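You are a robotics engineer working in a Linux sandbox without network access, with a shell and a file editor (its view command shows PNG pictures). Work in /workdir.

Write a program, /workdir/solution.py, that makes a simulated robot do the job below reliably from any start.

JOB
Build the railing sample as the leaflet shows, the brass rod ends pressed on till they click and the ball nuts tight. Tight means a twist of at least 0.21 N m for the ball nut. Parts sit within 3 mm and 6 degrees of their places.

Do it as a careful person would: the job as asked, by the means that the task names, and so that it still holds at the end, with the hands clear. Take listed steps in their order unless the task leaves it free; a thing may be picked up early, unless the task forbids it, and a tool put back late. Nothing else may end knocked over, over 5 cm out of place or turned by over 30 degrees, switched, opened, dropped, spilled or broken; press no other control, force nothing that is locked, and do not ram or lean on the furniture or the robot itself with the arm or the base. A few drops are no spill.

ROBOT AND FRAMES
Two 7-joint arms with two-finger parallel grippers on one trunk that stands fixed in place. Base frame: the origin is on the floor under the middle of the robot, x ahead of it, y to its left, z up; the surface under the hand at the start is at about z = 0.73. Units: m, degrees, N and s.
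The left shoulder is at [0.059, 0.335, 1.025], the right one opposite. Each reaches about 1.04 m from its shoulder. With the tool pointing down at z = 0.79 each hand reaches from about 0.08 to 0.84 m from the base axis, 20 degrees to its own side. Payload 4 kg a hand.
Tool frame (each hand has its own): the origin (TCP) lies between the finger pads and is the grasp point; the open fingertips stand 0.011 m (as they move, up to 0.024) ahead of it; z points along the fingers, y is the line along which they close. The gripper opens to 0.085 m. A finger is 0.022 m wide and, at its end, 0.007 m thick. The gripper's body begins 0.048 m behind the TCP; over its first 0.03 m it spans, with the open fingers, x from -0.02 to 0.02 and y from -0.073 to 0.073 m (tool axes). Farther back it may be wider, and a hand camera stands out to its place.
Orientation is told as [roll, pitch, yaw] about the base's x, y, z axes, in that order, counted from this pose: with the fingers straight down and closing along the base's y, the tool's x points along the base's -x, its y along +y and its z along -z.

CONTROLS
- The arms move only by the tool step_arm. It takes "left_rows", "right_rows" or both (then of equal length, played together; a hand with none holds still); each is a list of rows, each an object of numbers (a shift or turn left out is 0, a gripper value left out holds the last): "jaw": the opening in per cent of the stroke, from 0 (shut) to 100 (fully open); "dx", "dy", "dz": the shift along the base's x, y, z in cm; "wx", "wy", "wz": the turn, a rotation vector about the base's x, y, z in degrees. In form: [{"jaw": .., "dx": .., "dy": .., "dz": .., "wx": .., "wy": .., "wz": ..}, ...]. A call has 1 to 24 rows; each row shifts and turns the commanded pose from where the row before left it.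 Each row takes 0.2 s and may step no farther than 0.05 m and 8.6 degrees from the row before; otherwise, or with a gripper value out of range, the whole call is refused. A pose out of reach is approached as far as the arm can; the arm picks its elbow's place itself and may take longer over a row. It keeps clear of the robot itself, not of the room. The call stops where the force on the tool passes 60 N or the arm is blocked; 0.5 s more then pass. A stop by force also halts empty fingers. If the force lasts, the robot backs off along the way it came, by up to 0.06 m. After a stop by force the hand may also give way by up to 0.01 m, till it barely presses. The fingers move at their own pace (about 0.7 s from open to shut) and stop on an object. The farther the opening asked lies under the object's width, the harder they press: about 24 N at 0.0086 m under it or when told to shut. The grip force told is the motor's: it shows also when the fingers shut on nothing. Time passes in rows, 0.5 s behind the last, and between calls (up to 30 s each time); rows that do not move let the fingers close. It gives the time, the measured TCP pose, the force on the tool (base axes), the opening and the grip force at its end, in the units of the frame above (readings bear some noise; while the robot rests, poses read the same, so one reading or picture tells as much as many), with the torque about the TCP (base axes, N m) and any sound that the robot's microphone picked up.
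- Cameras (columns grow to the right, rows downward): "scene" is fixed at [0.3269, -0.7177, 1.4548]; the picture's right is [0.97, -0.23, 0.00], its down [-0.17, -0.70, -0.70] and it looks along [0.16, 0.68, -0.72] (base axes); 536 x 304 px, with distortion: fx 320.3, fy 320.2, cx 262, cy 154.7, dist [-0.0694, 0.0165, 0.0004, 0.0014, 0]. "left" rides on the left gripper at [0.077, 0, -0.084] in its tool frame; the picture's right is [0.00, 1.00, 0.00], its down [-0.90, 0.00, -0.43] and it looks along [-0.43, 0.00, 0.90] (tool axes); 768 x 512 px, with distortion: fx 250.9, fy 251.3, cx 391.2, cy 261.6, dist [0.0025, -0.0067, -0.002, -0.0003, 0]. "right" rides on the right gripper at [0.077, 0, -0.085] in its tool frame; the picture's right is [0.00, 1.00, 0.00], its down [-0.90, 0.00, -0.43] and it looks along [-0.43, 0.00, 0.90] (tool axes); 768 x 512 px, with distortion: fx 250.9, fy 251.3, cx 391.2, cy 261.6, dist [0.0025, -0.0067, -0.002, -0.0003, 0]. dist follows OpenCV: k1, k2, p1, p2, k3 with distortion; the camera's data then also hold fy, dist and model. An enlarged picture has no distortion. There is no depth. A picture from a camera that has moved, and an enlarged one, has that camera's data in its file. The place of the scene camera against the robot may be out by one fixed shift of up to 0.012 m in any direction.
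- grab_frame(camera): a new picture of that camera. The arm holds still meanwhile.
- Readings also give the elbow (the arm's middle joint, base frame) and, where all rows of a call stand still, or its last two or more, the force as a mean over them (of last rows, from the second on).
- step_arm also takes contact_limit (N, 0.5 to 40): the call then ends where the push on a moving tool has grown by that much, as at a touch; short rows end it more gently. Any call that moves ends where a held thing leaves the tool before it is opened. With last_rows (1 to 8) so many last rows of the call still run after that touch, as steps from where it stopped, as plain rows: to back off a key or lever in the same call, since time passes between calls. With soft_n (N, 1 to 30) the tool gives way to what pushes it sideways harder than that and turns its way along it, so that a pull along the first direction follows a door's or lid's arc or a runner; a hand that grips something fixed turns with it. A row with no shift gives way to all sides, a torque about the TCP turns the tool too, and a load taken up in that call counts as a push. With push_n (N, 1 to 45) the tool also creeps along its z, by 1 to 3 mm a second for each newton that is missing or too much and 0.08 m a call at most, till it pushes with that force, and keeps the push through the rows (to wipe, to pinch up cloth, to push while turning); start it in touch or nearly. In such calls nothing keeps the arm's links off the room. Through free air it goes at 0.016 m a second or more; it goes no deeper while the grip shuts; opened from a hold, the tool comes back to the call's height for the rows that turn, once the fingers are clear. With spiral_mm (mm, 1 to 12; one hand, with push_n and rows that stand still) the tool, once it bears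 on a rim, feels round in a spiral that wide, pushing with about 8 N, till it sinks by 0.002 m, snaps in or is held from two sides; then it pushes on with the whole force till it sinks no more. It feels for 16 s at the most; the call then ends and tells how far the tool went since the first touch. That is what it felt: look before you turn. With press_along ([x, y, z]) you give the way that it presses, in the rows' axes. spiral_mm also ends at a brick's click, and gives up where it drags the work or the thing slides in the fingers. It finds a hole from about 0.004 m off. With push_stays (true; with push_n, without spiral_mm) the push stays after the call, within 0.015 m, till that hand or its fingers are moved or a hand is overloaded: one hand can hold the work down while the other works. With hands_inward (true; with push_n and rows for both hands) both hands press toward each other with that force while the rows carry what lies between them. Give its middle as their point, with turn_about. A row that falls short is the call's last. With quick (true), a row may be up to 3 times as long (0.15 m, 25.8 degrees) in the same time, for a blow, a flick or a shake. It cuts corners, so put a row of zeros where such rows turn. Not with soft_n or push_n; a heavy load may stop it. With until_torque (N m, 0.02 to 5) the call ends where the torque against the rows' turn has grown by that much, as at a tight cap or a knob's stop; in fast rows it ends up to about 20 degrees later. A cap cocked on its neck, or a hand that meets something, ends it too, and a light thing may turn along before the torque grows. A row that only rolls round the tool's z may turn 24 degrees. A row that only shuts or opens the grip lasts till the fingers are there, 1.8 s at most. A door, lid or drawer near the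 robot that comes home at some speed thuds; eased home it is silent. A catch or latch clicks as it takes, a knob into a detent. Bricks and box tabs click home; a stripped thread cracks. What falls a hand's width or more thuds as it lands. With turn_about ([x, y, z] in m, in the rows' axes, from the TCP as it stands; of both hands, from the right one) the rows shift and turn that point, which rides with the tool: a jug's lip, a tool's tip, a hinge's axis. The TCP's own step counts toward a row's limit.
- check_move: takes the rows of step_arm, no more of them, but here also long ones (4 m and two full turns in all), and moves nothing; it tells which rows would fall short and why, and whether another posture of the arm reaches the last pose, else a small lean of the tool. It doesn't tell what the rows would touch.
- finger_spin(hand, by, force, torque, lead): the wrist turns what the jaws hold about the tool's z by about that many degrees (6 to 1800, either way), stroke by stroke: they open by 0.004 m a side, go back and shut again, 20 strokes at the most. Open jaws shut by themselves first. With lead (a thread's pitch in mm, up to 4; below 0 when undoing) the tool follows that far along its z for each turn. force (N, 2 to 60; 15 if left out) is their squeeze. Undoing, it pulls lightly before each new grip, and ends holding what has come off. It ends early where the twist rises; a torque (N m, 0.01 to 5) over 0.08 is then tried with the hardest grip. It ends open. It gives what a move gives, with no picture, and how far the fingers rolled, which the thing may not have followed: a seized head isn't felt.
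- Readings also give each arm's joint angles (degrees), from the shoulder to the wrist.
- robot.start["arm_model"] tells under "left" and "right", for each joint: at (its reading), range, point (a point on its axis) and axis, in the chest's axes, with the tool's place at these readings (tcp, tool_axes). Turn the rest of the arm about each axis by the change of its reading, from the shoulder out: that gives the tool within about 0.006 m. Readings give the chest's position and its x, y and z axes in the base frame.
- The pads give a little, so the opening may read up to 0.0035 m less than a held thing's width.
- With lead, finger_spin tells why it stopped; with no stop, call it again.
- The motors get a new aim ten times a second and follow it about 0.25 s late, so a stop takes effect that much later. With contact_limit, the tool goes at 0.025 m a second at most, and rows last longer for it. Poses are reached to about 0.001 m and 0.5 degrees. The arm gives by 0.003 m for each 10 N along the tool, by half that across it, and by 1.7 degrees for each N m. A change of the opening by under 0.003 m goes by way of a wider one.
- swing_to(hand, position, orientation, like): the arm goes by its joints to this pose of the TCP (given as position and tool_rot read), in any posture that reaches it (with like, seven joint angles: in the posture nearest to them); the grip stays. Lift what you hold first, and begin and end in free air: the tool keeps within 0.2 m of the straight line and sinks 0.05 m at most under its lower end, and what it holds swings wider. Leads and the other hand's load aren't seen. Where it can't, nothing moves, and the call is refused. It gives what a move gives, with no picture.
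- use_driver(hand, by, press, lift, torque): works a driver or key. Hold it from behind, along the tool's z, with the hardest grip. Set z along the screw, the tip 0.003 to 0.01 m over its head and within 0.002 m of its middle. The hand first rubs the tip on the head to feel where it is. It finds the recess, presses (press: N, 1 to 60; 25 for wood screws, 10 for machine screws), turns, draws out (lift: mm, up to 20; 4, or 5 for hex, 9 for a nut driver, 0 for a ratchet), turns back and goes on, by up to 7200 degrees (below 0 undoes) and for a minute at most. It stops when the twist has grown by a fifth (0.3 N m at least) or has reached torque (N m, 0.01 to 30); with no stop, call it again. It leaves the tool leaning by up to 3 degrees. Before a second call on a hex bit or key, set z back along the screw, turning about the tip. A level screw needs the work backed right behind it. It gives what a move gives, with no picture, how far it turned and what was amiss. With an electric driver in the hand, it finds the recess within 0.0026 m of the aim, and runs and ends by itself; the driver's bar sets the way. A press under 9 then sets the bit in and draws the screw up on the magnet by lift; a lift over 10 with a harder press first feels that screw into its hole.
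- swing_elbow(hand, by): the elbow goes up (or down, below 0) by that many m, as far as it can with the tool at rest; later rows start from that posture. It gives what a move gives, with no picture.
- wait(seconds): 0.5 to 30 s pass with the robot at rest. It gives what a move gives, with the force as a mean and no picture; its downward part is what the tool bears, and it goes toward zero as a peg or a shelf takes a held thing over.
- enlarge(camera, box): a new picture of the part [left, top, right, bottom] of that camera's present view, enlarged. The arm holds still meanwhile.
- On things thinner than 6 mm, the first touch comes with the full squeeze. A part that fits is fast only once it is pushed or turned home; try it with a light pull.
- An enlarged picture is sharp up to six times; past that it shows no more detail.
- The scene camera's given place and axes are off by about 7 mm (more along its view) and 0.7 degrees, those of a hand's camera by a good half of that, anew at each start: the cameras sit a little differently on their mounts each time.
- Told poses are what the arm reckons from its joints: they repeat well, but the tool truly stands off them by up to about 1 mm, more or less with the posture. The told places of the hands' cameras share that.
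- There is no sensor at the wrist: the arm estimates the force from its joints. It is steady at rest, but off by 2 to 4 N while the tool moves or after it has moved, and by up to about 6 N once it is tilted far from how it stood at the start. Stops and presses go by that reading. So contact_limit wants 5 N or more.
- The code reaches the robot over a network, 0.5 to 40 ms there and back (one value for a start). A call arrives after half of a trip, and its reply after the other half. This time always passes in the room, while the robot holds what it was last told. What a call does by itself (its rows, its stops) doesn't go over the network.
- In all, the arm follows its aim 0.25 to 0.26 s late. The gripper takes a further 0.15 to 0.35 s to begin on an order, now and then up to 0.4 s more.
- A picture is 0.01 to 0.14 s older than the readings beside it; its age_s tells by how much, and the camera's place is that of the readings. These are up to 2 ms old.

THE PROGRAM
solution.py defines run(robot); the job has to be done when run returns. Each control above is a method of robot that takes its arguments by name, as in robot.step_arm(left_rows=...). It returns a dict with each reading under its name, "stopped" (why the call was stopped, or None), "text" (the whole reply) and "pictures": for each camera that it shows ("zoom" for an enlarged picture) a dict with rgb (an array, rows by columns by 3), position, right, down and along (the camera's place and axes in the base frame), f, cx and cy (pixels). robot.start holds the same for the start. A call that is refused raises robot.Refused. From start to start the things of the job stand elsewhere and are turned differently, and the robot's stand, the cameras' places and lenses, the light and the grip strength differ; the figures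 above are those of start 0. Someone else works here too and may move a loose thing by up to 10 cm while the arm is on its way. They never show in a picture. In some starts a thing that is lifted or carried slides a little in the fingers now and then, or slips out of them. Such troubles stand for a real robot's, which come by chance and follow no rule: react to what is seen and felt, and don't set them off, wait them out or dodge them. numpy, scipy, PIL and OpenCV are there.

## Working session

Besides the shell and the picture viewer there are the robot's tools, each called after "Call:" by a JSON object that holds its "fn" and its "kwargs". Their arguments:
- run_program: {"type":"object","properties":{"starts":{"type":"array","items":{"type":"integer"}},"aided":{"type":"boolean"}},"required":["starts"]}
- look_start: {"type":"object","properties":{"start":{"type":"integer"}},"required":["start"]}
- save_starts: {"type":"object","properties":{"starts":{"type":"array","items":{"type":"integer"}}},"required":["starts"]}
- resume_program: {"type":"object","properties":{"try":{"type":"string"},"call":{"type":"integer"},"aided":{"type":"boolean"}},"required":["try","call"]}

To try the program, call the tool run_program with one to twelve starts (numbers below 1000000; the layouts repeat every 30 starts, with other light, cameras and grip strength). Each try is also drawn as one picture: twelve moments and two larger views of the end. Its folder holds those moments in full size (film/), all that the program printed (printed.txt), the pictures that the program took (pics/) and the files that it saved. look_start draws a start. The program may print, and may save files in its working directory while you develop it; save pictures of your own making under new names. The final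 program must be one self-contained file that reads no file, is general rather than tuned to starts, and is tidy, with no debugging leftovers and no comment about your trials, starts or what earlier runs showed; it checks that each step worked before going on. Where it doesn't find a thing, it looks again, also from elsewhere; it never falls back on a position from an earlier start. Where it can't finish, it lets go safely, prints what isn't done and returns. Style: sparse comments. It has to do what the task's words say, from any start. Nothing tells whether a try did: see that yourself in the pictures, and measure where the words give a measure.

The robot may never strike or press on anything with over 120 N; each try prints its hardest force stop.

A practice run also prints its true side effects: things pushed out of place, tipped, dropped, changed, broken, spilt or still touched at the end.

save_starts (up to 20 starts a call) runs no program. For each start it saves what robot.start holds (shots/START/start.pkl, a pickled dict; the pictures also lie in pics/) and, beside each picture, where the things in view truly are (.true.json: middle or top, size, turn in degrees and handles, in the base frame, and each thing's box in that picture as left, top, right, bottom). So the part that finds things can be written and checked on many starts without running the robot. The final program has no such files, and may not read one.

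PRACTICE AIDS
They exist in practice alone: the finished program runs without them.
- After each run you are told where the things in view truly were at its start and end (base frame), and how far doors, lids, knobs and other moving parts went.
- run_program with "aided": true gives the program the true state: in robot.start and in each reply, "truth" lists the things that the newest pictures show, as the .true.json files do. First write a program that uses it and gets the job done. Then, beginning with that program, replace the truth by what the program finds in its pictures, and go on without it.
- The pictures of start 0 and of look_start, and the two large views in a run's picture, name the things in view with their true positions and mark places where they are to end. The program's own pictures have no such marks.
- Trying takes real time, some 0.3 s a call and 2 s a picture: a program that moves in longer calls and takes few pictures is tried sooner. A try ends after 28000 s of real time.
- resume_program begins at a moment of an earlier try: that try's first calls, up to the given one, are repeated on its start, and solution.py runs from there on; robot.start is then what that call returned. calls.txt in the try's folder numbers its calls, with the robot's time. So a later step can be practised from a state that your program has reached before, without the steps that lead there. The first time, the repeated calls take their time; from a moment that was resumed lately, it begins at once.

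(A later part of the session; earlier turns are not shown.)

```bash
cd /workdir; cp -r dev dev_v3; grep -v '  plan\|  weigh\|squeeze' runs/025_start2/log.txt | cut -c1-190 | sed -n 1,110p
```

```text
    31 c20 p9   tune left [ 0.3 -1.  -2.5] [577.5  11.9 754.2] True
    71 c42 p18   tune right [-1.3  1.1  2.7] [576.6  10.6 754.9] True
    71 c42 p18   found rail0.79 end0.76 neck0.74 end0.73 end0.68 neck0.66 cover0.60 nut0.58 cover0.58 washer0.57 washer0.54 rod0.54 rod0.54 rod0.54 nut0.53 post0.52 post0.51 lacking {}
    71 c42 p18 INSTALL post 0 cpu 33
   104 c44 p19   gauge right 18 moved [-0. -0.] yaw 0.06 sup 0.83
   115 c52 p21   advance True gap -0.8 off [-0.4  0.3 -0.8] F [-0.3 -0.6 -0.2] 
   122 c56 p22   regrip post 21 shift [-0.1 -0.4  0. ] turn [ 0.  -0.1 -0. ] sup 0.44>0.51 err [-1.3 -0.7  0.4] tilt 0/0
   128 c60 p22   advance True gap -0.7 off [-0.1 -0.5 -0.7] F [ 1.3 -0.5 -0.5] 
   134 c64 p23   gauge right 22 moved [-0.4  0.3] yaw 0.11 sup 0.76 top [ 0.4 -1.1]
   134 c64 p23   shown post 22 0.52 err [-1.7  0.1  0.9] tilt 0/0
   134 c64 p23 INSTALL post 1 cpu 34
   148 c73 p25   advance True gap -0.3 off [-0.1 -0.1 -0.3] F [-0.7 -0.8  1. ] 
   154 c77 p26   regrip post 25 shift [-0.1 -0.2 -0.3] turn [ 0.   0.1 -0. ] sup 0.34>0.40 err [-0.5 -0.1 -0.2] tilt 0/0
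   160 c81 p26   advance True gap -0.6 off [ 0.3 -0.3 -0.6] F [-0.4  0.   0.7] 
   165 c85 p27   gauge right 26 moved [ 0.1 -0.1] yaw 0.08 sup 0.81 top [-0.3 -0.7] top [ 0.1 -0.2]
   165 c85 p27   shown post 26 0.63 err [-1.5  0.7  0.8] tilt 0/0
   165 c85 p27 INSTALL cover 0 cpu 36
   183 c93 p29   advance True gap -0.9 off [ 0.1  0.6 -0.9] F [-1.  -0.4 -1.1] 
   209 c100 p30   regrip cover 29 shift [-0.6 -0.  -0.2] turn [-0.  -0.1  0. ] sup 0.52>0.64 err [-0.7  0.3  0.7] tilt 0/0
   215 c104 p30   advance True gap 0.4 off [0.4 0.1 0.4] F [-0.7  0.8 -1.1] 
   224 c106 p30   advance True gap -0.5 off [ 0.8 -0.6 -0.5] F [ 2.6 -0.1 -0.3] 
   229 c110 p31   gauge right 30 moved [-0.2  0.3] yaw 0.07 sup 0.81 top [ 0.6 -1.1] top [-0.1 -0.4]
   229 c110 p31   shown cover 30 0.53 err [-1.   1.   0.9] tilt 0/0
   229 c110 p31 INSTALL cover 1 cpu 39
   238 c113 p32   gauge left 31 moved [1.2 0.8] yaw 0.19 sup 0.75 top [ 0.3 -0.6] top [-0.3 -0.2]
   251 c122 p34   advance True gap 0.8 off [-0.2 -0.6  0.8] F [-1.  -2.5 -1.8] 
   265 c127 p35   regrip cover 34 shift [-0.8  0.3 -0.6] turn [ 0. -0.  0.] sup 0.31>0.68 err [0.6 0.9 0.7] tilt 0/0
   271 c131 p35   advance True gap 0.6 off [-0.5 -0.7  0.6] F [-1.2 -2.4 -1.2] 
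   280 c133 p35   advance True gap 0.5 off [ 0.1 -0.2  0.5] F [-0.3  0.2  2.4] 
   286 c137 p36   gauge left 35 moved [-0.2  0.4] yaw 0.11 sup 0.76 top [ 0.4 -0.8] top [ 0.4 -0. ]
   286 c137 p36   shown cover 35 0.42 err [0.3 1.4 0.8] tilt 0/0
   286 c137 p36 INSTALL rod 0 cpu 43
   302 c145 p38   advance True gap -0.7 off [-0.2 -0.2 -0.7] F [-1.3  0.2  0.9] 
   307 c149 p39   regrip rod 38 shift [-0.2  0.3 -0.2] turn [-0.   0.1 -0.1] sup 0.40>0.47 err [-0.5  0.1  0.3] tilt 90/90
   321 c154 p39   advance True gap -0.4 off [-0.3 -0.4  0.5] F [-0.4  1.5 -1.7] 
   328 c159 p39   advance True gap -1.6 off [-0.  -1.6 -0.4] F [-0.1  0.6  0.3] 
   337 c163 p40   gauge left 39 moved [ 0.2 -0.2] yaw 0.19 sup 0.77 top [ 0.5 -0.7] top [-0.4 -0. ]
   337 c163 p40   shown rod 39 0.53 err [0.3 2.8 1.9] tilt 90/90
   337 c163 p40 INSTALL rod 1 cpu 46
   353 c171 p42   advance True gap -0.5 off [ 0.3  0.3 -0.5] F [-0.7  0.1  0.3] 
   358 c175 p43   regrip rod 42 shift [0.2 0.  0.1] turn [0. 0. 0.] sup 0.42>0.44 err [0.2 0.2 0.2] tilt 90/90
   371 c180 p43   advance True gap 0.2 off [-0.5  0.2  0.6] F [-1.7  1.6 -3.5] 
   380 c188 p43   advance False gap 28.7 off [ 0.3 28.7  0.4] F [-0.4  2.3 -1.4] stop
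   387 c193 p43   advance False gap 28.2 off [-0.3 28.2 -0.4] F [-1.5  0.4 -1.1] stop
   394 c198 p43   advance False gap 26.7 off [ 1.4 26.7 -0.3] F [-0.4  1.8 -0.4] stop
   399 c201 p44   gauge left 43 moved [-0.5 -2.2] yaw 0.08 sup 0.71 top [ 0.  -0.4] top [0.4 0.3]
   399 c201 p44   shown rod 43 0.37 err [ -1.  -29.4   1.9] tilt 90/91
   399 c201 p44 INSTALL rod 2 cpu 48
   410 c209 p46   advance True gap 0.1 off [0.5 0.4 0.1] F [-1.7  0.2 -0.4] 
   411 c210 p46 PRINT rod 3: the fingers missed the rod
   425 c219 p49   study rod [46, 47, 48] 0.50 True err [-0.1  0.8 -0.3] tilt 90/90
   430 c221 p50   gauge left 49 moved [0.6 0.2] yaw 0.15 sup 0.78 top [ 0.6 -0.4] top [-0.5  0.1]
   448 c231 p52   advance True gap -0.6 off [-0.2 -0.4 -0.6] F [-1.5  1.3  0. ] 
   452 c235 p53   regrip rod 52 shift [-0.3  0.1 -0.2] turn [-0.  0.  0.] sup 0.45>0.47 err [-0.4 -0.5  0.1] tilt 90/90
   466 c240 p53   advance True gap -0.5 off [ 0.2 -0.5 -0.1] F [-1.5  0.3 -3.7] 
   474 c247 p53   advance True gap -2.4 off [-0.4 -2.4 -0.2] F [-0.4  1.8  0. ] 
   480 c250 p54   gauge left 53 moved [-0.6 -0.5] yaw 0.05 sup 0.73 top [ 0.  -0.3] top [0.4 0.4]
   480 c250 p54   shown rod 53 0.56 err [-0.9  1.3  1.9] tilt 90/90
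   480 c250 p54 INSTALL end 0 cpu 55
   489 c253 p55   gauge right 54 moved [-0.8 -1.1] yaw 0.06 sup 0.79 top [ 1.2 -0.4] top [ 0.1 -0.2]
   507 c263 p57   advance True gap 0.1 off [ 0.4 -0.1  0.1] F [-1.  -1.3  0.6] 
   534 c272 p57   advance False gap 18.5 off [ 0.1 18.5 -0.4] F [-0.1  0.8 -0.3] stop
   534 c273 p58   regrip end 57 shift [-0.4 -1.2  0.2] turn [ 0. -0. -0.] sup 0.61>1.09 err [-1.   0.6  0.9] tilt 90/89
   553 c290 p58   advance False gap 18.0 off [ 1.3 18.  -0.3] F [-1.   1.2 -0.7] stop
   553 c291 p59   regrip end 58 shift [-0.1 -0.5  0.1] turn [ 0. -0. -0.] sup 0.88>1.08 err [-1.3  0.3  0.3] tilt 90/91
   572 c309 p59   advance False gap 16.6 off [ 0.4 16.6  0.4] F [-1.4  0.  -0.4] stop
   572 c309 p59 PRINT end 1: the end would not click
   588 c315 p60   regrip end 59 shift [-0.6  0.4  0.3] turn [-0.  -0.1  0. ] sup 0.80>1.05 err [-2.2 -0.1 -0.2] tilt 0/1
   593 c320 p60   advance True gap 0.1 off [ 0.5 -0.5  0.1] F [-1.4 -1.6  2.2] stop
   600 c324 p61   gauge right 60 moved [ 0.4 -7.1] yaw 0.02 sup 0.74 top [-0.2 -0.4] top [0.  0.1]
   612 c331 p63   advance True gap 0.2 off [0.1 0.5 0.2] F [-0.3 -1.8  0.7] 
   634 c340 p63   advance False gap 18.4 off [ 1.3 18.4  0.1] F [ 1.3  1.3 -0.3] stop
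   634 c341 p64   regrip end 63 shift [-0.  -0.3 -0. ] turn [ 0.  0. -0.] sup 0.58>0.61 err [-0.7  0.4  0.1] tilt 90/90
   652 c357 p64   advance False gap 18.0 off [ 1.2 18.   0.7] F [-0.5  0.5  0. ] stop
   652 c358 p65   regrip end 64 shift [-0.4 -1.3  0.1] turn [ 0. -0. -0.] sup 0.54>1.10 err [-1.1  0.9 -0.3] tilt 90/91
   674 c379 p65   advance False gap 14.8 off [ 1.2 14.8 -0. ] F [-1.   2.3 -1.4] stop
   674 c379 p65 PRINT end 1: the end would not click
   691 c386 p66   regrip end 65 shift [-1.2  0.5 -0.1] turn [-0.  -0.1  0. ] sup 0.44>1.11 err [-2.  -1.   0.5] tilt 0/1
   696 c391 p66   advance True gap -0.0 off [-0.8 -0.9 -0. ] F [ 0.  -1.9  1.4] stop
   703 c395 p67   gauge right 66 moved [ 0.2 -4.1] yaw -0.04 sup 0.75 top [-0.3 -0.7] top [0.1 0.1]
   714 c404 p69   advance True gap 0.8 off [-0.2 -0.8  0.8] F [ 0.3 -0.9  0.5] 
   732 c412 p69   advance False gap 18.8 off [ 0.2 18.9 -0.5] F [-1.8  0.4 -1.1] stop
   732 c413 p70   regrip end 69 shift [-0.2 -1.2  0.3] turn [ 0.  0. -0.] sup 0.59>1.08 err [-1.7  0.7  0.3] tilt 90/90
   753 c432 p70   advance False gap 17.4 off [ 0.5 17.5 -0.4] F [-1.3  0.  -0.5] stop
   753 c433 p71   regrip end 70 shift [-0.3 -0.1  0.1] turn [ 0. -0. -0.] sup 1.06>1.13 err [-0.9  0.3 -0.3] tilt 90/91
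   775 c453 p71   advance False gap 15.2 off [ 0.2 15.3 -0.7] F [-2.6 -1.1 -0.4] stop
   775 c453 p71 PRINT end 1: the end would not click
   791 c460 p72   regrip end 71 shift [-1.   0.2 -0.5] turn [-0. -0.  0.] sup 0.50>1.10 err [-0.8 -0.8 -0.4] tilt 0/1
   796 c465 p72   advance True gap -0.3 off [-0.1 -0.3 -0.3] F [-0.1  0.1  1.2] stop
   802 c469 p73   gauge right 72 moved [ 0.5 -5.4] yaw -0.13 sup 0.74 top [-0.4 -0.6] top [0.2 0.3]
   814 c478 p75   advance True gap 0.0 off [0.3 0.6 0. ] F [-1.4 -1.3  0.3] 
   836 c489 p75   advance False gap 17.9 off [ 0.3 17.9  0.2] F [-1.  -1.  -0.8] stop
   836 c490 p76   regrip end 75 shift [-0.2 -1.3  0.4] turn [ 0.  -0.1 -0. ] sup 0.62>1.15 err [-1.8  0.6  0.2] tilt 90/90
   858 c510 p76   advance False gap 13.1 off [ 0.9 13.1 -0.5] F [ 0.4  1.6 -2.1] stop
   858 c511 p77   regrip end 76 shift [-0.5  0.   0.2] turn [ 0. -0. -0.] sup 1.04>1.13 err [-1.4  0.9 -0.5] tilt 90/90
   878 c529 p77   advance False gap 12.8 off [ 0.8 12.8 -0.9] F [-1.2  0.9 -2.5] stop
   878 c529 p77 PRINT end 1: the end would not click
   894 c536 p78   regrip end 77 shift [-0.5  0.1  0.3] turn [-0.  -0.1  0. ] sup 1.00>1.09 err [-1.5 -1.2  0.3] tilt 0/0
   899 c541 p78   advance True gap -0.4 off [-0.8 -0.2 -0.4] F [-1.  -1.6  0.8] stop
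   905 c545 p79   gauge right 78 moved [ 0.2 -5.6] yaw -0.19 sup 0.74 top [-0.4 -0.4] top [0.2 0.1]
   916 c554 p81   advance True gap -0.2 off [ 0.2 -0.6 -0.2] F [ 0.  -1.1  0.4] 
   937 c565 p81   advance False gap 18.5 off [ 0.4 18.5 -0.5] F [-0.4  2.  -0.2] stop
   937 c566 p82   regrip end 81 shift [-0.1 -0.2  0. ] turn [ 0.  0. -0.] sup 0.64>0.65 err [ 0.1 -0.1  1.3] tilt 90/90
   956 c583 p82   advance False gap 17.7 off [ 0.5 17.7 -0.2] F [ 0.1  0.3 -0.4] stop
   956 c584 p83   regrip end 82 shift [-0.5 -1.   0.4] turn [ 0. -0. -0.] sup 0.60>1.12 err [-1.4  0.   0.8] tilt 90/91
   976 c602 p83   advance False gap 17.8 off [ 0.7 17.8 -0.2] F [-1.1  3.6 -0.4] stop
   976 c602 p83 PRINT end 1: the end would not click
   991 c608 p84   regrip end 83 shift [-0.5  0.1  0.4] turn [-0. -0.  0.] sup 1.06>1.13 err [-1.7 -0.6  0.2] tilt 0/1
   996 c613 p84   advance True gap -0.0 off [ 0.   0.3 -0. ] F [-0.3 -1.2  1.2] stop
  1002 c617 p85   gauge right 84 moved [ 0.1 -0.7] yaw -0.19 sup 0.75 top [-0.4 -0.7] top [ 0.3 -0.1]
```

View /workdir/runs/025_start2/film.png

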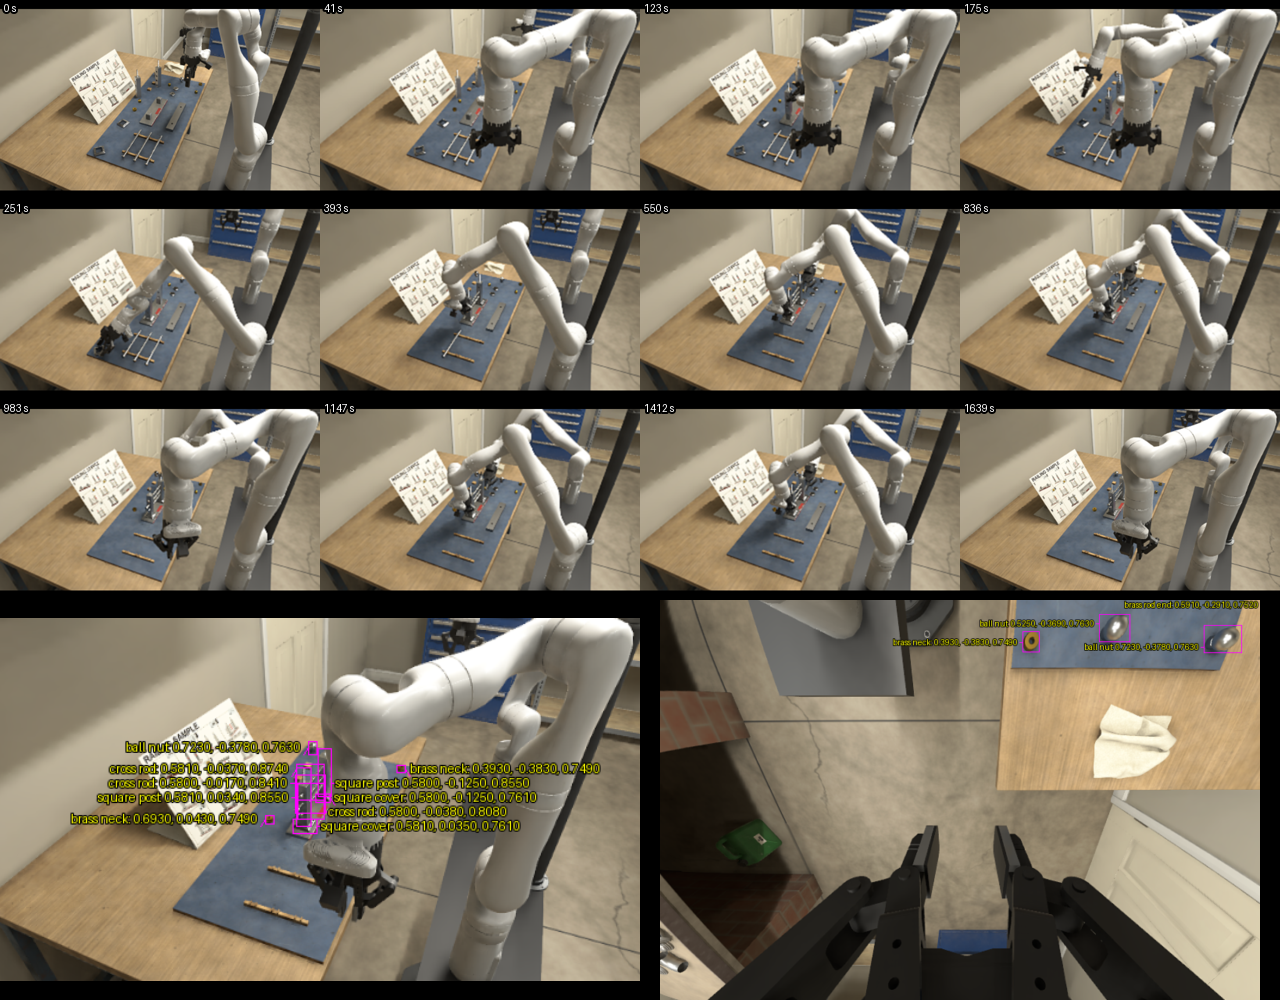

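```bash
cd /workdir; for s in 1 7; do echo == $s; grep -v '  plan\|  gauge\|squeeze' runs/025_start$s/log.txt | cut -c1-170 | grep -B4 -A9 'PRINT.*:' ; done | head -150
```

```text
== 1
    97 c44 p20   weigh post [19] 0.54 moved [-0.3 -0.2 -0. ] err [ 0.1  0.6 -0. ] tilt 0/0
   101 c47 p21   weigh post [19, 20] 0.62 moved [ 0.1 -0.1 -0. ] err [ 0.2  0.6 -0. ] tilt 0/0
   106 c49 p21   advance True gap 0.3 off [-0.  -0.3  0.3] F [ 1.6  1.8 -1.1] 
   114 c52 p21   reply ['stopped in row 24 (right hand): the held thing left the tool; the commanded pose is now the measured one']
   114 c52 p21 PRINT post 1: the post slipped out
   127 c60 p24   hunt post [('post', np.float64(0.57), 'err [0.2 0.6 0. ] tilt 0/0'), ('post', 0.46, 'err [-53.9  25.   -1.1] tilt 90/90')]
   143 c65 p26   weigh post [25] 0.62 moved [ 0.1  0.2 -0. ] err [ 0.3  0.8 -0. ] tilt 0/0
   154 c69 p27   weigh post [25, 26] 0.66 moved [-0.   0.  -0.1] err [ 0.2  0.8 -0.1] tilt 0/0
   161 c73 p27   advance True gap -0.7 off [-0.2  0.4 -0.7] F [-0.4  0.  -2. ] 
   170 c76 p27 PRINT post 1: the post slipped out
   183 c84 p30   hunt post [('post', 0.46, 'err [-55.9  12.   -1.1] tilt 90/90'), ('post', np.float64(0.61), 'err [ 0.7 -0.7 -0.9] tilt 90/90')]
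   202 c91 p33   study post [30, 31, 32] 0.68 True err [-0.1 -0.5 -0.2] tilt 90/90
   215 c96 p35   weigh post [34] 0.54 moved [ 1.1 -0.2  0. ] err [ 1.  -0.6 -0.2] tilt 90/90
   219 c99 p36   weigh post [34, 35] 0.67 moved [ 0.1  0.1 -0. ] err [ 1.  -0.5 -0.3] tilt 90/90
   222 c101 p36   advance True gap -0.2 off [-0.2  0.2 -0.2] F [-1.4  0.6  0.6] 
   235 c106 p37   regrip post 36 shift [-0.2  0.   0. ] turn [-0.  -0.2  0. ] sup 0.41>0.43 err [-1.  -0.1  1. ] tilt 0/1
   241 c111 p37   advance False gap 16.6 off [-0.4  0.  16.6] F [-1.7  2.4 -2. ] stop
   245 c112 p37   reply ['the left tool went since the first touch: [-0.0016, 0.0001, -0.0115]', 'stopped in row 2 (left hand): it sank and bears again, or is held from t
   246 c113 p37   advance True gap 0.0 off [-2.6  0.2  0. ] F [-1.5  3.2  1.5] 
--
   421 c200 p55   weigh cover [54] 0.68 moved [0.  0.6 0. ] err [0.8 0.4 0. ] tilt 0/0
   425 c203 p56   weigh cover [54, 55] 0.74 moved [-0.  -0.1  0.3] err [0.8 0.3 0.3] tilt 0/0
   430 c207 p56   advance True gap 0.1 off [-0.3 -0.3  0.1] F [-1.9  1.6  0.4] 
   434 c209 p56   reply ['stopped in row 3 (left hand): the held thing left the tool; the commanded pose is now the measured one']
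   434 c209 p56 PRINT cover 2: the cover slipped out
   447 c217 p59   hunt cover [('cover', np.float64(0.67), 'err [ 1.2  0.5 -0. ] tilt 0/0')]
   458 c222 p61   weigh cover [60] 0.82 moved [0.2 0.2 0.1] err [1.4 0.7 0. ] tilt 0/0
   463 c225 p62   weigh cover [60, 61] 0.81 moved [-0.  -0.1  0.2] err [1.4 0.7 0.3] tilt 0/0
   467 c228 p62   advance True gap -0.2 off [ 0.2  0.5 -0.2] F [-1.2  0.5 -0.1] 
   479 c233 p63   regrip cover 62 shift [-0.  -0.1 -0.2] turn [-0.  -0.1  0. ] sup 0.78>0.77 err [ 0.4 -0.   1.1] tilt 0/0
   485 c237 p63   advance True gap -0.2 off [-0.1  0.1 -0.2] F [ 0.6  2.2 -0.4] 
   494 c239 p63   advance True gap 0.6 off [0.1 0.4 0.6] F [-1.3  1.6  4.1] 
   500 c243 p64   shown cover 63 0.53 err [0.8 0.3 0. ] tilt 0/0
   500 c243 p64 INSTALL rod 0 cpu 71
--
   792 c399 p86   weigh end [85] 0.96 moved [-0.1  1.1 -0. ] err [0.7 1.1 0.5] tilt 0/0
   795 c402 p87   weigh end [85, 86] 1.05 moved [-0. -0.  0.] err [0.7 1.  0.5] tilt 0/0
   798 c404 p87   advance True gap 0.1 off [-0.4 -0.4  0.1] F [ 0.4 -0.4 -1.7] 
   809 c408 p87   reply ['heard: thud', 'stopped in row 6 (right hand): the held thing left the tool; the commanded pose is now the measured one']
   809 c408 p87 PRINT end 3: the end slipped out
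   817 c412 p88   shown end 87 -0.01 err [-0.1  0.7 67. ] tilt 90/90
   822 c414 p89   shown end 88 -0.23 err [-0.1  0.7 67. ] tilt 90/90
   833 c420 p92   hunt end [('end', np.float64(0.75), 'err [0.2 0.  0.4] tilt 0/0')]
   836 c422 p93   weigh end [92] 1.01 moved [-0.7 -0.3 -0. ] err [-0.5 -0.3  0.4] tilt 0/0
   850 c427 p94   weigh end [92, 93] 1.05 moved [-0.1  0.2 -0.1] err [-0.6 -0.1  0.3] tilt 0/0
   855 c431 p94   advance True gap 0.1 off [0.7 0.  0.1] F [-0.4 -0.2 -4.2] 
   877 c441 p94   advance True gap -0.7 off [-0.4 -0.7  0.3] F [-0.5  2.6  0.6] 
   877 c442 p95   regrip end 94 shift [0.6 0.5 0.9] turn [-0. -0.  0.] sup 0.31>0.88 err [0.4 0.7 0. ] tilt 90/90
   884 c447 p95   reply ['heard: snap']
--
  1073 c540 p116   weigh washer [115] 0.50 moved [-6.   7.6  0. ] err [ 2.7 -2.1  1.4] tilt 0/23
  1077 c543 p117   weigh washer [115, 116] 0.60 moved [-2.8  3.7  0. ] err [-0.1  1.7  1.4] tilt 0/23
  1082 c547 p117   advance True gap 0.0 off [ 0.7 -0.4  0. ] F [-0.5  1.1  0.6] 
  1084 c548 p117   reply ['stopped in row 1 (left hand): the held thing left the tool; the commanded pose is now the measured one']
  1084 c548 p117 PRINT washer 1: the fingers missed the washer
  1108 c559 p120   study washer [117, 118, 119] 0.92 False err [-0.2  0.5 -0. ] tilt 16/16
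  1122 c565 p123   study washer [120, 121, 122] 0.93 False err [-0.3  0.5 -0.1] tilt 16/16
  1130 c568 p124   weigh washer [120, 121, 122, 123] 0.92 moved [-0.  -0.1 -0.2] err [-0.3  0.4 -0.2] tilt 16/16
  1134 c570 p124   advance True gap -0.2 off [-0.2 -0.  -0.2] F [ 1.3  2.7 -0.6] 
  1139 c574 p125   regrip washer 124 shift [-0.2 -0.3 -0. ] turn [ 0.  -0.1 -0. ] sup 0.66>0.75 err [-0.4  0.5 -0.5] tilt 0/1
  1145 c579 p125   advance True gap 0.4 off [ 0.4 -0.6  0.4] F [0.7 1.2 0.5] stop
  1159 c586 p127   weigh washer [126] 0.68 moved [1.4 0.2 0. ] err [1.3 0.2 0.4] tilt 0/0
  1163 c589 p128   weigh washer [126, 127] 0.74 moved [0.  0.  0.1] err [1.4 0.3 0.5] tilt 0/0
  1167 c592 p128   advance True gap 0.0 off [-0.7 -0.5  0. ] F [-1.8  0.6  0.6] 
--
  1212 c613 p133   study washer [130, 131, 132] 0.66 True err [-0.6  0.1 -0.3] tilt 90/90
  1217 c615 p134   weigh washer [133] 0.64 moved [ 0.4 -0.3  0. ] err [-0.2 -0.2 -0.3] tilt 90/90
  1222 c618 p135   weigh washer [133, 134] 0.70 moved [-0.  0.  0.] err [-0.2 -0.2 -0.2] tilt 90/90
  1228 c622 p135   advance True gap 0.5 off [-0.2  0.3  0.5] F [ 1.5  0.9 -1.5] 
  1238 c626 p135 PRINT washer 2: the washer slipped out
  1254 c635 p138   hunt washer [('washer', np.float64(0.72), 'err [ 0.9  0.2 -3.2] tilt 178/0')]
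  1270 c642 p141   study washer [138, 139, 140] 0.81 True err [0.3 0.6 0.3] tilt 0/0
  1282 c647 p143   weigh washer [142] 0.73 moved [-0.1 -0.1  0. ] err [0.1 0.5 0.4] tilt 0/0
  1286 c650 p144   weigh washer [142, 143] 0.80 moved [ 0.  -0.1  0. ] err [0.1 0.4 0.4] tilt 0/0
  1291 c654 p144   advance True gap -0.3 off [-0.3  0.6 -0.3] F [-0.8  0.7 -3.7] 
  1303 c658 p145   regrip washer 144 shift [0.6 0.3 0. ] turn [-0.  -0.2  0. ] sup 0.55>0.71 err [-0.5  0.6 -0.2] tilt 0/0
  1308 c662 p145   advance True gap -0.8 off [ 0.4  0.3 -0.8] F [ 0.6  2.3 -1.9] 
  1311 c666 p146   shown washer 145 0.68 err [0.3 0.2 0.7] tilt 0/0
  1311 c666 p146 INSTALL nut 0 cpu 158
== 7
   171 c86 p28   weigh cover [27] 0.83 moved [-0.9  0.7  0.1] err [0.7 0.9 0.1] tilt 0/0
   175 c89 p29   weigh cover [27, 28] 0.81 moved [-0.   0.   0.1] err [0.7 0.9 0.2] tilt 0/0
   178 c91 p29   advance True gap 0.1 off [-0.4 -0.5  0.1] F [ 1.3 -1.7  0.4] 
   187 c94 p29   reply ['heard: thud', 'stopped in row 24 (left hand): the held thing left the tool; the commanded pose is now the measured one']
   187 c94 p29 PRINT cover 1: the cover slipped out
   200 c102 p32   hunt cover [('cover', np.float64(0.65), 'err [ 0.6 -0.3 -0. ] tilt 0/0'), ('cover', np.float64(0.69), 'err [ 1.  -0.4  0. ] tilt 0/0')]
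   209 c106 p34   weigh cover [33] 0.80 moved [0.6 0.4 0.1] err [1.6 0.  0.1] tilt 0/0
   213 c109 p35   weigh cover [33, 34] 0.79 moved [0.1 0.3 0.2] err [1.7 0.3 0.3] tilt 0/0
   218 c113 p35   advance True gap 0.0 off [ 0.3 -0.2  0. ] F [ 2.4 -0.8 -0.1] 
   234 c119 p36   regrip cover 35 shift [0.7 0.1 0.2] turn [-0.   0.2  0. ] sup 0.49>0.76 err [0.7 0.2 0.8] tilt 0/0
   241 c123 p36   advance True gap -0.1 off [ 0.9  0.1 -0.1] F [-0.4 -0.4 -2.2] 
   250 c125 p36   advance True gap 0.2 off [1.6 0.2 0.2] F [-0.7 -0.2  2.5] 
   256 c129 p37   shown cover 36 0.54 err [-0.6 -0.8  0.6] tilt 0/0
   256 c129 p37 INSTALL cover 1 cpu 44
--
   563 c295 p62   shown end 61 0.66 err [0.1 0.5 1.6] tilt 90/90
   563 c295 p62 INSTALL end 2 cpu 60
   567 c297 p63   weigh end [62] 0.92 moved [-0.6  0.  -0. ] err [-104.2 -157.5  -55.4] tilt 0/90
   571 c300 p64   weigh end [62, 63] 0.48 moved [-0. -0. -0.] err [-104.2 -157.5  -55.5] tilt 0/90
   571 c300 p64 PRINT end 3: the end does not lie as it seemed to
   587 c309 p67   study end [64, 65, 66] 0.01 True err [ -96.7 -154.6  -56.1] tilt 90/90
   587 c309 p67 PRINT end 3: the end is not where it seemed to be
   602 c317 p70   hunt end [('end', np.float64(0.76), 'err [-185.8 -152.1  -55.5] tilt 0/90')]
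   609 c321 p72   weigh end [71] 0.86 moved [-0.2  0.2 -0. ] err [-186.  -151.9  -55.6] tilt 0/90
   613 c324 p73   weigh end [71, 72] 0.90 moved [ 0.2 -0.1 -0.1] err [-185.8 -152.   -55.7] tilt 0/90
   617 c326 p73   advance True gap -0.0 off [-0.6 -0.2 -0. ] F [ 1.5 -1.2  2.1] 
   636 c336 p73   advance True gap -0.6 off [-0.8 -0.6  0.4] F [-1.6  5.4  0.3] 
   636 c337 p74   regrip end 73 shift [0.  1.3 0. ] turn [-0.   0.1  0. ] sup 0.38>0.86 err [  1.6 -32.5  34.7] tilt 90/90
   641 c341 p74   reply ['heard: snap']
   655 c349 p75   shown end 74 0.73 err [ 0.8  0.4 34.6] tilt 90/90
   655 c349 p75 INSTALL neck 0 cpu 70
```

```bash
cd /workdir; grep -h -A3 'regrip rod' runs/02[345]_start*/log.txt | grep advance | cut -c1-120 | awk '{print $5,$7,$0}' | cut -d' ' -f1-2 | paste - - | column -c 160; grep -h twist runs/025*/log.txt | awk '{print $NF}' | paste - - | awk '{printf "%.2f ", $1-$2}'; echo; grep -h END runs/025*/log.txt; grep -c 'UNWIND' runs/025*/log.txt; grep -c swing_elbow runs/025*/calls.txt
```

```text
0.26 0.32 0.33 0.25 0.40 0.44 0.18 0.22 0.28 0.49 0.49 0.43 0.60 
  1660 c808 p156 END cpu 174
  1639 c1051 p126 END cpu 112
  1290 c624 p106 END cpu 171
  1272 c636 p112 END cpu 136
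  1291 c621 p102 END cpu 145
  1223 c609 p110 END cpu 122
  1145 c581 p100 END cpu 116
runs/025_start1/log.txt:0
runs/025_start2/log.txt:0
runs/025_start4/log.txt:1
runs/025_start5/log.txt:0
runs/025_start6/log.txt:0
runs/025_start7/log.txt:0
runs/025_start8/log.txt:0
runs/025_start1/calls.txt:0
runs/025_start2/calls.txt:0
runs/025_start4/calls.txt:0
runs/025_start5/calls.txt:0
runs/025_start6/calls.txt:0
runs/025_start7/calls.txt:0
runs/025_start8/calls.txt:0bash: column: command not found
```

```bash
cd /workdir; for s in 1 4 5 6 7 8; do echo $s $(grep -h 'twist\|INSTALL nut' runs/025_start$s/log.txt | awk '{print $4,$5}'); done; grep -h -A3 'regrip rod' runs/02[345]_start*/log.txt | grep advance | awk '{print $5,$7}' | paste - - - - - - - -; grep -B3 -A14 'PRINT.*:' runs/025_start4/log.txt | cut -c1-170; grep -B6 -A3 UNWIND runs/025_start4/log.txt | cut -c1-170
```

```text
1 INSTALL nut twist 0.24 twist -0.02 INSTALL nut twist 0.19 twist -0.13
4 INSTALL nut twist 0.29 twist -0.04 INSTALL nut twist 0.51 twist 0.26
5 INSTALL nut twist 0.42 twist 0.02 INSTALL nut twist 0.27 twist -0.17
6 INSTALL nut twist 0.21 twist 0.03 twist 0.23 twist 0.01 INSTALL nut twist 0.17 twist -0.11
7 INSTALL nut twist 0.50 twist 0.01 INSTALL nut twist 0.63 twist 0.14
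8 INSTALL nut twist 0.53 twist 0.10 INSTALL nut twist 0.60 twist 0.00
True 0.1	True -0.6	False 5.1	False 4.0	False 3.8	False 148.2	False 153.4	True -2.9
True -0.5	True -0.8	True 0.1	True -0.5	True -0.3	True -1.8	True -0.5	True -0.3
True -0.8	True -0.0	True -0.5	True -0.4	True -0.6	True -2.5	True -1.5	True -0.1
True -1.1	True -2.5	True -1.0	True -0.2	True -1.2	False 160.5	True -0.6	True -0.5
True -2.1	True -0.6	True -0.0	True -0.6	False 170.6	False 166.3	True -0.4	False 171.7
False 168.3	True -2.5	False 171.8	False 169.3	True -0.1	False 165.6	False 164.4	True -0.6
False 163.6	False 162.7	True -0.1	False 170.0	False 160.3	True -0.6	True 0.1	True 0.0
True 0.2	True -0.3	True 0.1	True -2.5	True -0.8	True -0.4	True 0.0	True 0.1
True -0.1	True -2.2	True -0.5	True -0.4	True -1.6	True 0.2	False 28.7	False 28.2
True -0.5	True -2.4	True -0.2	True 0.6	True -0.5	True 0.3	True -0.4	True -0.5
True -0.7	True 0.2	True -0.3	True 0.2	True -0.0	True -0.6	True -1.8	True 0.0
True -0.2	True -0.9	True -0.5	True -1.1	True -2.8	True -0.2	True 0.5	True 0.2
True 1.0	True -1.0	True -2.9	True -1.1	True 0.0	True -0.7	True 0.4	True -0.9
   709 c364 p71   plan left rail  [300.6  42.7 751.9] (0, 0, 2, 56, True)
   714 c367 p72   weigh rail [70, 71] 0.82 moved [-0.2 -0.3  0.1] err [-0.5 -0.6 -0.1] tilt 0/0
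   718 c370 p72   advance False gap 14.9 off [-0.8  0.3 14.9] F [-1.5  0.6  3.3] stop
   718 c370 p72 PRINT rail 1: the fingers met something beside the rail
   722 c373 p72   plan left rail  [300.5  42.4 751.9] None
   722 c373 p72   plan right rail  [300.5  42.4 751.9] None
   722 c373 p72   plan left rail aside 0 [300.5  42.4 751.9] None
   722 c373 p72   plan right rail aside 0 [300.5  42.4 751.9] None
   722 c373 p72   plan left rail aside 30 [300.5  42.4 751.9] None
   722 c373 p72   plan right rail aside 30 [300.5  42.4 751.9] None
   722 c373 p72   plan left rail aside 55 [300.5  42.4 751.9] None
   722 c373 p72   plan right rail aside 55 [300.5  42.4 751.9] None
   722 c373 p72   plan left rail aside 72 [300.5  42.4 751.9] None
   722 c373 p72   plan right rail aside 72 [300.5  42.4 751.9] None
   722 c373 p72   plan left rail aside 90 [300.5  42.4 751.9] None
   722 c373 p72   plan right rail aside 90 [300.5  42.4 751.9] None
   722 c373 p72   plan left rail aside 0 [300.5  42.4 751.9] (28, 0, 1, 52, False)
   742 c375 p73   weigh rail [72] 0.25 moved [-2.2 -7.6 -0. ] err [15.3 75.7 -0.1] tilt 0/0
   746 c377 p74   weigh rail [72, 73] 0.17 moved [-1.4 -7.4  0. ] err [16.1 76.  -0.1] tilt 0/0
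   750 c379 p75   weigh rail [72, 73, 74] 0.13 moved [-0.9 -6.8 -0. ] err [16.5 76.5 -0.1] tilt 0/0
   750 c379 p75   study rail [72, 73, 74] 0.13 True err [17.6 74.  -0.2] tilt 0/0
   750 c379 p75 PRINT rail 1: the rail is not where it seemed to be
   766 c388 p78   hunt rail [('rail', np.float64(0.69), 'err [-0.3  0.  -0.2] tilt 0/0')]
   766 c388 p78   plan left rail  [282.7 -41.  751.8] (0, 0, 2, 56, True)
   766 c388 p78   plan right rail  [282.7 -41.  751.8] (0, 0, 2, 56, True)
   770 c390 p79   gauge left 78 moved [-0.1  0.4] yaw 0.17 sup 0.78 top [ 0.2 -0.8] top [ 0.6 -0. ]
   772 c392 p80   weigh rail [79] 0.73 moved [ 0.1 -0.3 -0. ] err [-0.3 -0.2 -0.2] tilt 0/0
   772 c392 p80   plan left rail  [282.7 -41.2 751.8] (0, 0, 2, 56, True)
   778 c395 p81   weigh rail [79, 80] 0.79 moved [-0.3  0.2  0.1] err [-0.5 -0.1 -0.2] tilt 0/0
   782 c399 p81   advance True gap 0.6 off [-0.  -0.1  0.6] F [-1.   1.1  1.4] 
   792 c404 p82   regrip rail 81 shift [ 0.3 -0.   0.4] turn [-0.  -0.1  0. ] sup 0.67>0.72 err [-0.  -0.1 -1. ] tilt 0/0
   798 c408 p82   advance True gap -1.2 off [ 0.2 -0.6 -1.2] F [0.6 1.  0.1] 
   805 c412 p83   gauge left 82 moved [-0.2 -0.5] yaw 0.16 sup 0.79 top [ 0.6 -0.1] top [0.6 0. ]
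   805 c412 p83   shown rail 82 0.59 err [-0.5  0.5  0.4] tilt 0/0
   805 c412 p83 INSTALL washer 0 cpu 108
   805 c412 p83   plan right washer  [ 383.5 -260.7  754.4] (0, 0, 12, 52, True)
    28 c20 p9   tune left [ 3.1 -4.6  1.7] [427.5   9.8 753.7] True
    49 c24 p9   UNWIND right
    76 c42 p18   tune right [-1.8  4.7 -1.7] [428.5   8.6 754.2] True
    76 c42 p18   found rail0.82 neck0.79 end0.78 neck0.73 post0.68 end0.65 post0.63 end0.73 rod0.61 rod0.61 rod0.61 cover0.60 cover0.58 washer0.58 nut0.57 washer0.57 nut0
    76 c42 p18 INSTALL post 0 cpu 39
```

```bash
cd /workdir; grep -v '  plan\|  gauge\|squeeze' runs/025_start1/log.txt | cut -c1-170 | sed -n '/1053 \|INSTALL washer 0/,/INSTALL nut 0/p' | head -60; for s in 5 6 8; do echo == $s; grep -v '  plan\|  gauge\|squeeze' runs/025_start$s/log.txt | cut -c1-170 | grep -B4 -A7 'PRINT.*:' ; done
```

```text
  1023 c522 p109 INSTALL washer 0 cpu 108
  1026 c524 p110   weigh washer [109] 0.05 moved [-5.1  1.   0. ] err [14.7 -9.2  3.4] tilt 0/16
  1035 c527 p111   weigh washer [109, 110] 0.09 moved [ 7.7 -1.1 -0. ] err [ 27.5 -11.3   3.4] tilt 0/16
  1039 c529 p112   weigh washer [109, 110, 111] 0.15 moved [-8.1  6.  -0. ] err [11.7 -4.2  3.4] tilt 180/16
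  1039 c529 p112   study washer [109, 110, 111] 0.80 False err [0.6 0.3 1.4] tilt 16/16
  1059 c536 p115   study washer [112, 113, 114] 0.93 False err [-0.2  0.6 -0.2] tilt 16/16
  1073 c540 p116   weigh washer [115] 0.50 moved [-6.   7.6  0. ] err [ 2.7 -2.1  1.4] tilt 0/23
  1077 c543 p117   weigh washer [115, 116] 0.60 moved [-2.8  3.7  0. ] err [-0.1  1.7  1.4] tilt 0/23
  1082 c547 p117   advance True gap 0.0 off [ 0.7 -0.4  0. ] F [-0.5  1.1  0.6] 
  1084 c548 p117   reply ['stopped in row 1 (left hand): the held thing left the tool; the commanded pose is now the measured one']
  1084 c548 p117 PRINT washer 1: the fingers missed the washer
  1108 c559 p120   study washer [117, 118, 119] 0.92 False err [-0.2  0.5 -0. ] tilt 16/16
  1122 c565 p123   study washer [120, 121, 122] 0.93 False err [-0.3  0.5 -0.1] tilt 16/16
  1130 c568 p124   weigh washer [120, 121, 122, 123] 0.92 moved [-0.  -0.1 -0.2] err [-0.3  0.4 -0.2] tilt 16/16
  1134 c570 p124   advance True gap -0.2 off [-0.2 -0.  -0.2] F [ 1.3  2.7 -0.6] 
  1139 c574 p125   regrip washer 124 shift [-0.2 -0.3 -0. ] turn [ 0.  -0.1 -0. ] sup 0.66>0.75 err [-0.4  0.5 -0.5] tilt 0/1
  1145 c579 p125   advance True gap 0.4 off [ 0.4 -0.6  0.4] F [0.7 1.2 0.5] stop
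  1159 c586 p127   weigh washer [126] 0.68 moved [1.4 0.2 0. ] err [1.3 0.2 0.4] tilt 0/0
  1163 c589 p128   weigh washer [126, 127] 0.74 moved [0.  0.  0.1] err [1.4 0.3 0.5] tilt 0/0
  1167 c592 p128   advance True gap 0.0 off [-0.7 -0.5  0. ] F [-1.8  0.6  0.6] 
  1183 c597 p129   regrip washer 128 shift [ 0.  -0.7 -0. ] turn [ 0.  -0.1  0. ] sup 0.40>0.57 err [0.9 0.7 0.5] tilt 0/0
  1188 c601 p129   advance True gap -0.1 off [ 0.4 -0.2 -0.1] F [-1.6  1.6  6.5] 
  1193 c605 p130   shown washer 129 0.48 err [0.6 0.1 0.7] tilt 0/0
  1193 c605 p130 INSTALL washer 1 cpu 139
  1212 c613 p133   study washer [130, 131, 132] 0.66 True err [-0.6  0.1 -0.3] tilt 90/90
  1217 c615 p134   weigh washer [133] 0.64 moved [ 0.4 -0.3  0. ] err [-0.2 -0.2 -0.3] tilt 90/90
  1222 c618 p135   weigh washer [133, 134] 0.70 moved [-0.  0.  0.] err [-0.2 -0.2 -0.2] tilt 90/90
  1228 c622 p135   advance True gap 0.5 off [-0.2  0.3  0.5] F [ 1.5  0.9 -1.5] 
  1238 c626 p135 PRINT washer 2: the washer slipped out
  1254 c635 p138   hunt washer [('washer', np.float64(0.72), 'err [ 0.9  0.2 -3.2] tilt 178/0')]
  1270 c642 p141   study washer [138, 139, 140] 0.81 True err [0.3 0.6 0.3] tilt 0/0
  1282 c647 p143   weigh washer [142] 0.73 moved [-0.1 -0.1  0. ] err [0.1 0.5 0.4] tilt 0/0
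  1286 c650 p144   weigh washer [142, 143] 0.80 moved [ 0.  -0.1  0. ] err [0.1 0.4 0.4] tilt 0/0
  1291 c654 p144   advance True gap -0.3 off [-0.3  0.6 -0.3] F [-0.8  0.7 -3.7] 
  1303 c658 p145   regrip washer 144 shift [0.6 0.3 0. ] turn [-0.  -0.2  0. ] sup 0.55>0.71 err [-0.5  0.6 -0.2] tilt 0/0
  1308 c662 p145   advance True gap -0.8 off [ 0.4  0.3 -0.8] F [ 0.6  2.3 -1.9] 
  1311 c666 p146   shown washer 145 0.68 err [0.3 0.2 0.7] tilt 0/0
  1311 c666 p146 INSTALL nut 0 cpu 158
== 5
   214 c97 p32   weigh cover [31] 0.68 moved [-0.3  0.6  0. ] err [-0.1  0.1 -0.1] tilt 0/0
   224 c101 p33   weigh cover [31, 32] 0.70 moved [0.4 0.2 0.1] err [0.3 0.3 0. ] tilt 0/0
   229 c104 p33   advance True gap 0.1 off [0.3 0.5 0.1] F [ 0.5 -3.   1.8] 
   237 c107 p33   reply ['heard: thud', 'stopped in row 23 (left hand): the held thing left the tool; the commanded pose is now the measured one']
   237 c107 p33 PRINT cover 1: the cover slipped out
   250 c115 p36   hunt cover [('cover', np.float64(0.64), 'err [ 0.2 -0.4 -0.1] tilt 0/0'), ('cover', np.float64(0.45), 'err [ 1.3 -0.8 -7. ] tilt 0/15')]
   253 c117 p37   weigh cover [36] 0.62 moved [-0.1  3.4  0. ] err [ 1.2  2.7 -7. ] tilt 0/15
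   260 c120 p38   weigh cover [36, 37] 0.50 moved [ 0.1 -4.3  0. ] err [ 1.4 -1.6 -6.9] tilt 0/15
   264 c123 p38   advance True gap 0.5 off [-0.1 -0.1  0.5] F [1.2 0.6 0. ] 
   270 c127 p39   regrip cover 38 shift [0.2 0.4 0.1] turn [ 0. -0. -0.] sup 0.23>0.30 err [ 1.7  0.1 -7. ] tilt 0/15
   275 c132 p39   advance True gap -0.1 off [ 0.7 -0.  -0.1] F [0.  3.8 3.4] 
   285 c138 p41   weigh cover [40] 0.82 moved [-1.6 -1.1  0. ] err [0.6 0.1 0. ] tilt 0/0
--
  1061 c544 p101 INSTALL nut 1 cpu 126
  1074 c549 p103   weigh nut [102] 0.49 moved [0.7 0.8 0. ] err [-0.  -0.4  0.1] tilt 0/0
  1078 c552 p104   weigh nut [102, 103] 0.53 moved [-0.1 -0.1  0. ] err [-0.1 -0.5  0.1] tilt 0/0
  1083 c556 p104   advance True gap 0.1 off [0.1 0.3 0.1] F [-0.3 -3.3 -1.1] 
  1086 c558 p104 PRINT nut 2: the nut slipped out
  1099 c566 p107   hunt nut [('nut', np.float64(0.59), 'err [-0.9 -0.1  0.1] tilt 0/0')]
  1111 c571 p109   weigh nut [108] 0.48 moved [ 0.3 -0.2  0. ] err [-0.6 -0.2  0.1] tilt 0/0
  1115 c574 p110   weigh nut [108, 109] 0.51 moved [-0.  0.  0.] err [-0.6 -0.2  0.2] tilt 0/0
  1118 c576 p110   advance True gap -0.0 off [-0.5  0.2 -0. ] F [-1.5 -0.9 -2.4] 
  1131 c582 p111   regrip nut 110 shift [ 0.  -0.3 -0.2] turn [ 0.  -0.2  0. ] sup 0.46>0.51 err [-0.3 -0.7  0.2] tilt 0/0
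  1135 c586 p111   advance True gap -0.4 off [ 0.1 -0.8 -0.4] F [ 1.8 -0.1  1.2] 
  1248 c622 p111   twist 0.27
== 6
   365 c171 p40 INSTALL rod 1 cpu 49
   368 c173 p41   weigh rod [40] 0.43 moved [1.1 5.1 0. ] err [3.  5.9 0. ] tilt 90/90
   372 c176 p42   weigh rod [40, 41] 0.63 moved [-2.7 -4.9 -0.1] err [ 0.3  0.9 -0.1] tilt 90/90
   376 c179 p42   advance True gap -0.4 off [-0.5  0.1 -0.4] F [0.5 1.8 2. ] 
   378 c180 p42 PRINT rod 2: the fingers missed the rod
   389 c187 p44   weigh rod [43] 0.59 moved [-1.7  0.2 -0. ] err [ 0.2  0.9 -0. ] tilt 90/90
   394 c190 p45   weigh rod [43, 44] 0.64 moved [ 0. -0.  0.] err [0.2 0.9 0. ] tilt 90/90
   397 c192 p45   advance True gap -0.1 off [-0.1 -0.1 -0.1] F [-0.1  1.8  1.6] 
   402 c196 p46   regrip rod 45 shift [0.4 0.3 0. ] turn [-0.  -0.1 -0.1] sup 0.47>0.61 err [ 0.3  0.6 -0.1] tilt 89/90
   415 c201 p46   advance True gap -0.2 off [ 0.8 -0.2 -0.2] F [0.1 1.9 0.2] 
   422 c206 p46   advance True gap -0.9 off [ 0.4 -0.9  0.3] F [-0.8  5.4  2.7] 
   427 c209 p47   shown rod 46 0.55 err [-0.4  0.8  1. ] tilt 90/90
== 8
   618 c331 p65 INSTALL neck 1 cpu 64
   630 c336 p67   weigh neck [66] 1.01 moved [0.1 0.2 0. ] err [ 0.1  0.3 -0. ] tilt 0/0
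   634 c339 p68   weigh neck [66, 67] 1.04 moved [ 0.1 -0.2  0. ] err [ 0.1  0.1 -0. ] tilt 0/0
   637 c341 p68   advance True gap 0.6 off [0.4 0.4 0.6] F [0.9 0.9 3. ] 
   638 c342 p68 PRINT neck 2: the fingers missed the neck
   659 c352 p71   study neck [68, 69, 70] 0.01 True err [34.1 61.6  5.9] tilt 90/0
   659 c352 p71 PRINT neck 2: the neck is not where it seemed to be
   673 c360 p74   hunt neck [('neck', np.float64(0.78), 'err [ 0.3  0.2 -0. ] tilt 0/0')]
   686 c365 p76   weigh neck [75] 0.93 moved [0.1 0.3 0. ] err [ 0.4  0.5 -0. ] tilt 0/0
   689 c368 p77   weigh neck [75, 76] 1.01 moved [ 0.  -0.   0.1] err [0.4 0.5 0. ] tilt 0/0
   694 c372 p77   advance True gap -0.4 off [-0.1  0.7 -0.4] F [0.9 1.7 0.9] 
   704 c376 p78   regrip neck 77 shift [0.3 0.3 0.2] turn [-0.  -0.1  0. ] sup 0.68>0.82 err [ 0.8  0.9 -0.4] tilt 0/0
   711 c380 p78   advance True gap 0.1 off [ 0.  -0.2  0.1] F [0.9 0.6 3.1] stop
   716 c384 p79   shown neck 78 0.70 err [ 0.7 -0.  -0.5] tilt 0/0
```

```bash
cd /workdir; ls runs/025_start6; tail -45 runs/025_start6/calls.txt | cut -c1-200
```

```text
calls.txt
film
film.png
log.pkl
log.txt
pics
printed.txt
solution.py
577 1174.0 s step_arm
578 1179.9 s step_arm
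579 1182.0 s step_arm
580 1187.8 s step_arm
581 1189.1 s step_arm
582 1195.0 s step_arm
583 1196.4 s step_arm
584 1202.3 s step_arm
585 1203.6 s step_arm
586 1209.5 s step_arm
587 1211.0 s step_arm
588 1217.0 s step_arm
589 1218.3 s step_arm
590 1224.2 s step_arm
591 1225.5 s step_arm
592 1231.4 s step_arm
593 1232.7 s step_arm
594 1238.7 s step_arm
595 1240.2 s step_arm
596 1246.0 s step_arm
597 1247.3 s step_arm
598 1253.3 s step_arm
599 1254.7 s step_arm
600 1256.6 s step_arm
601 1258.0 s step_arm
602 1259.3 s step_arm
603 1260.6 s step_arm
604 1261.9 s step_arm
605 1263.9 s step_arm
606 1265.3 s step_arm
607 1266.6 s step_arm
608 1268.6 s step_arm
609 1270.0 s step_arm
610 1270.8 s step_arm
611 1272.1 s step_arm
612 1273.4 s step_arm
613 1274.7 s step_arm
614 1276.0 s step_arm
615 1277.3 s step_arm
616 1278.7 s step_arm
617 1280.0 s step_arm
618 1280.9 s step_arm
619 1285.9 s step_arm
620 1285.9 s enlarge
621 1290.7 s step_arm
```

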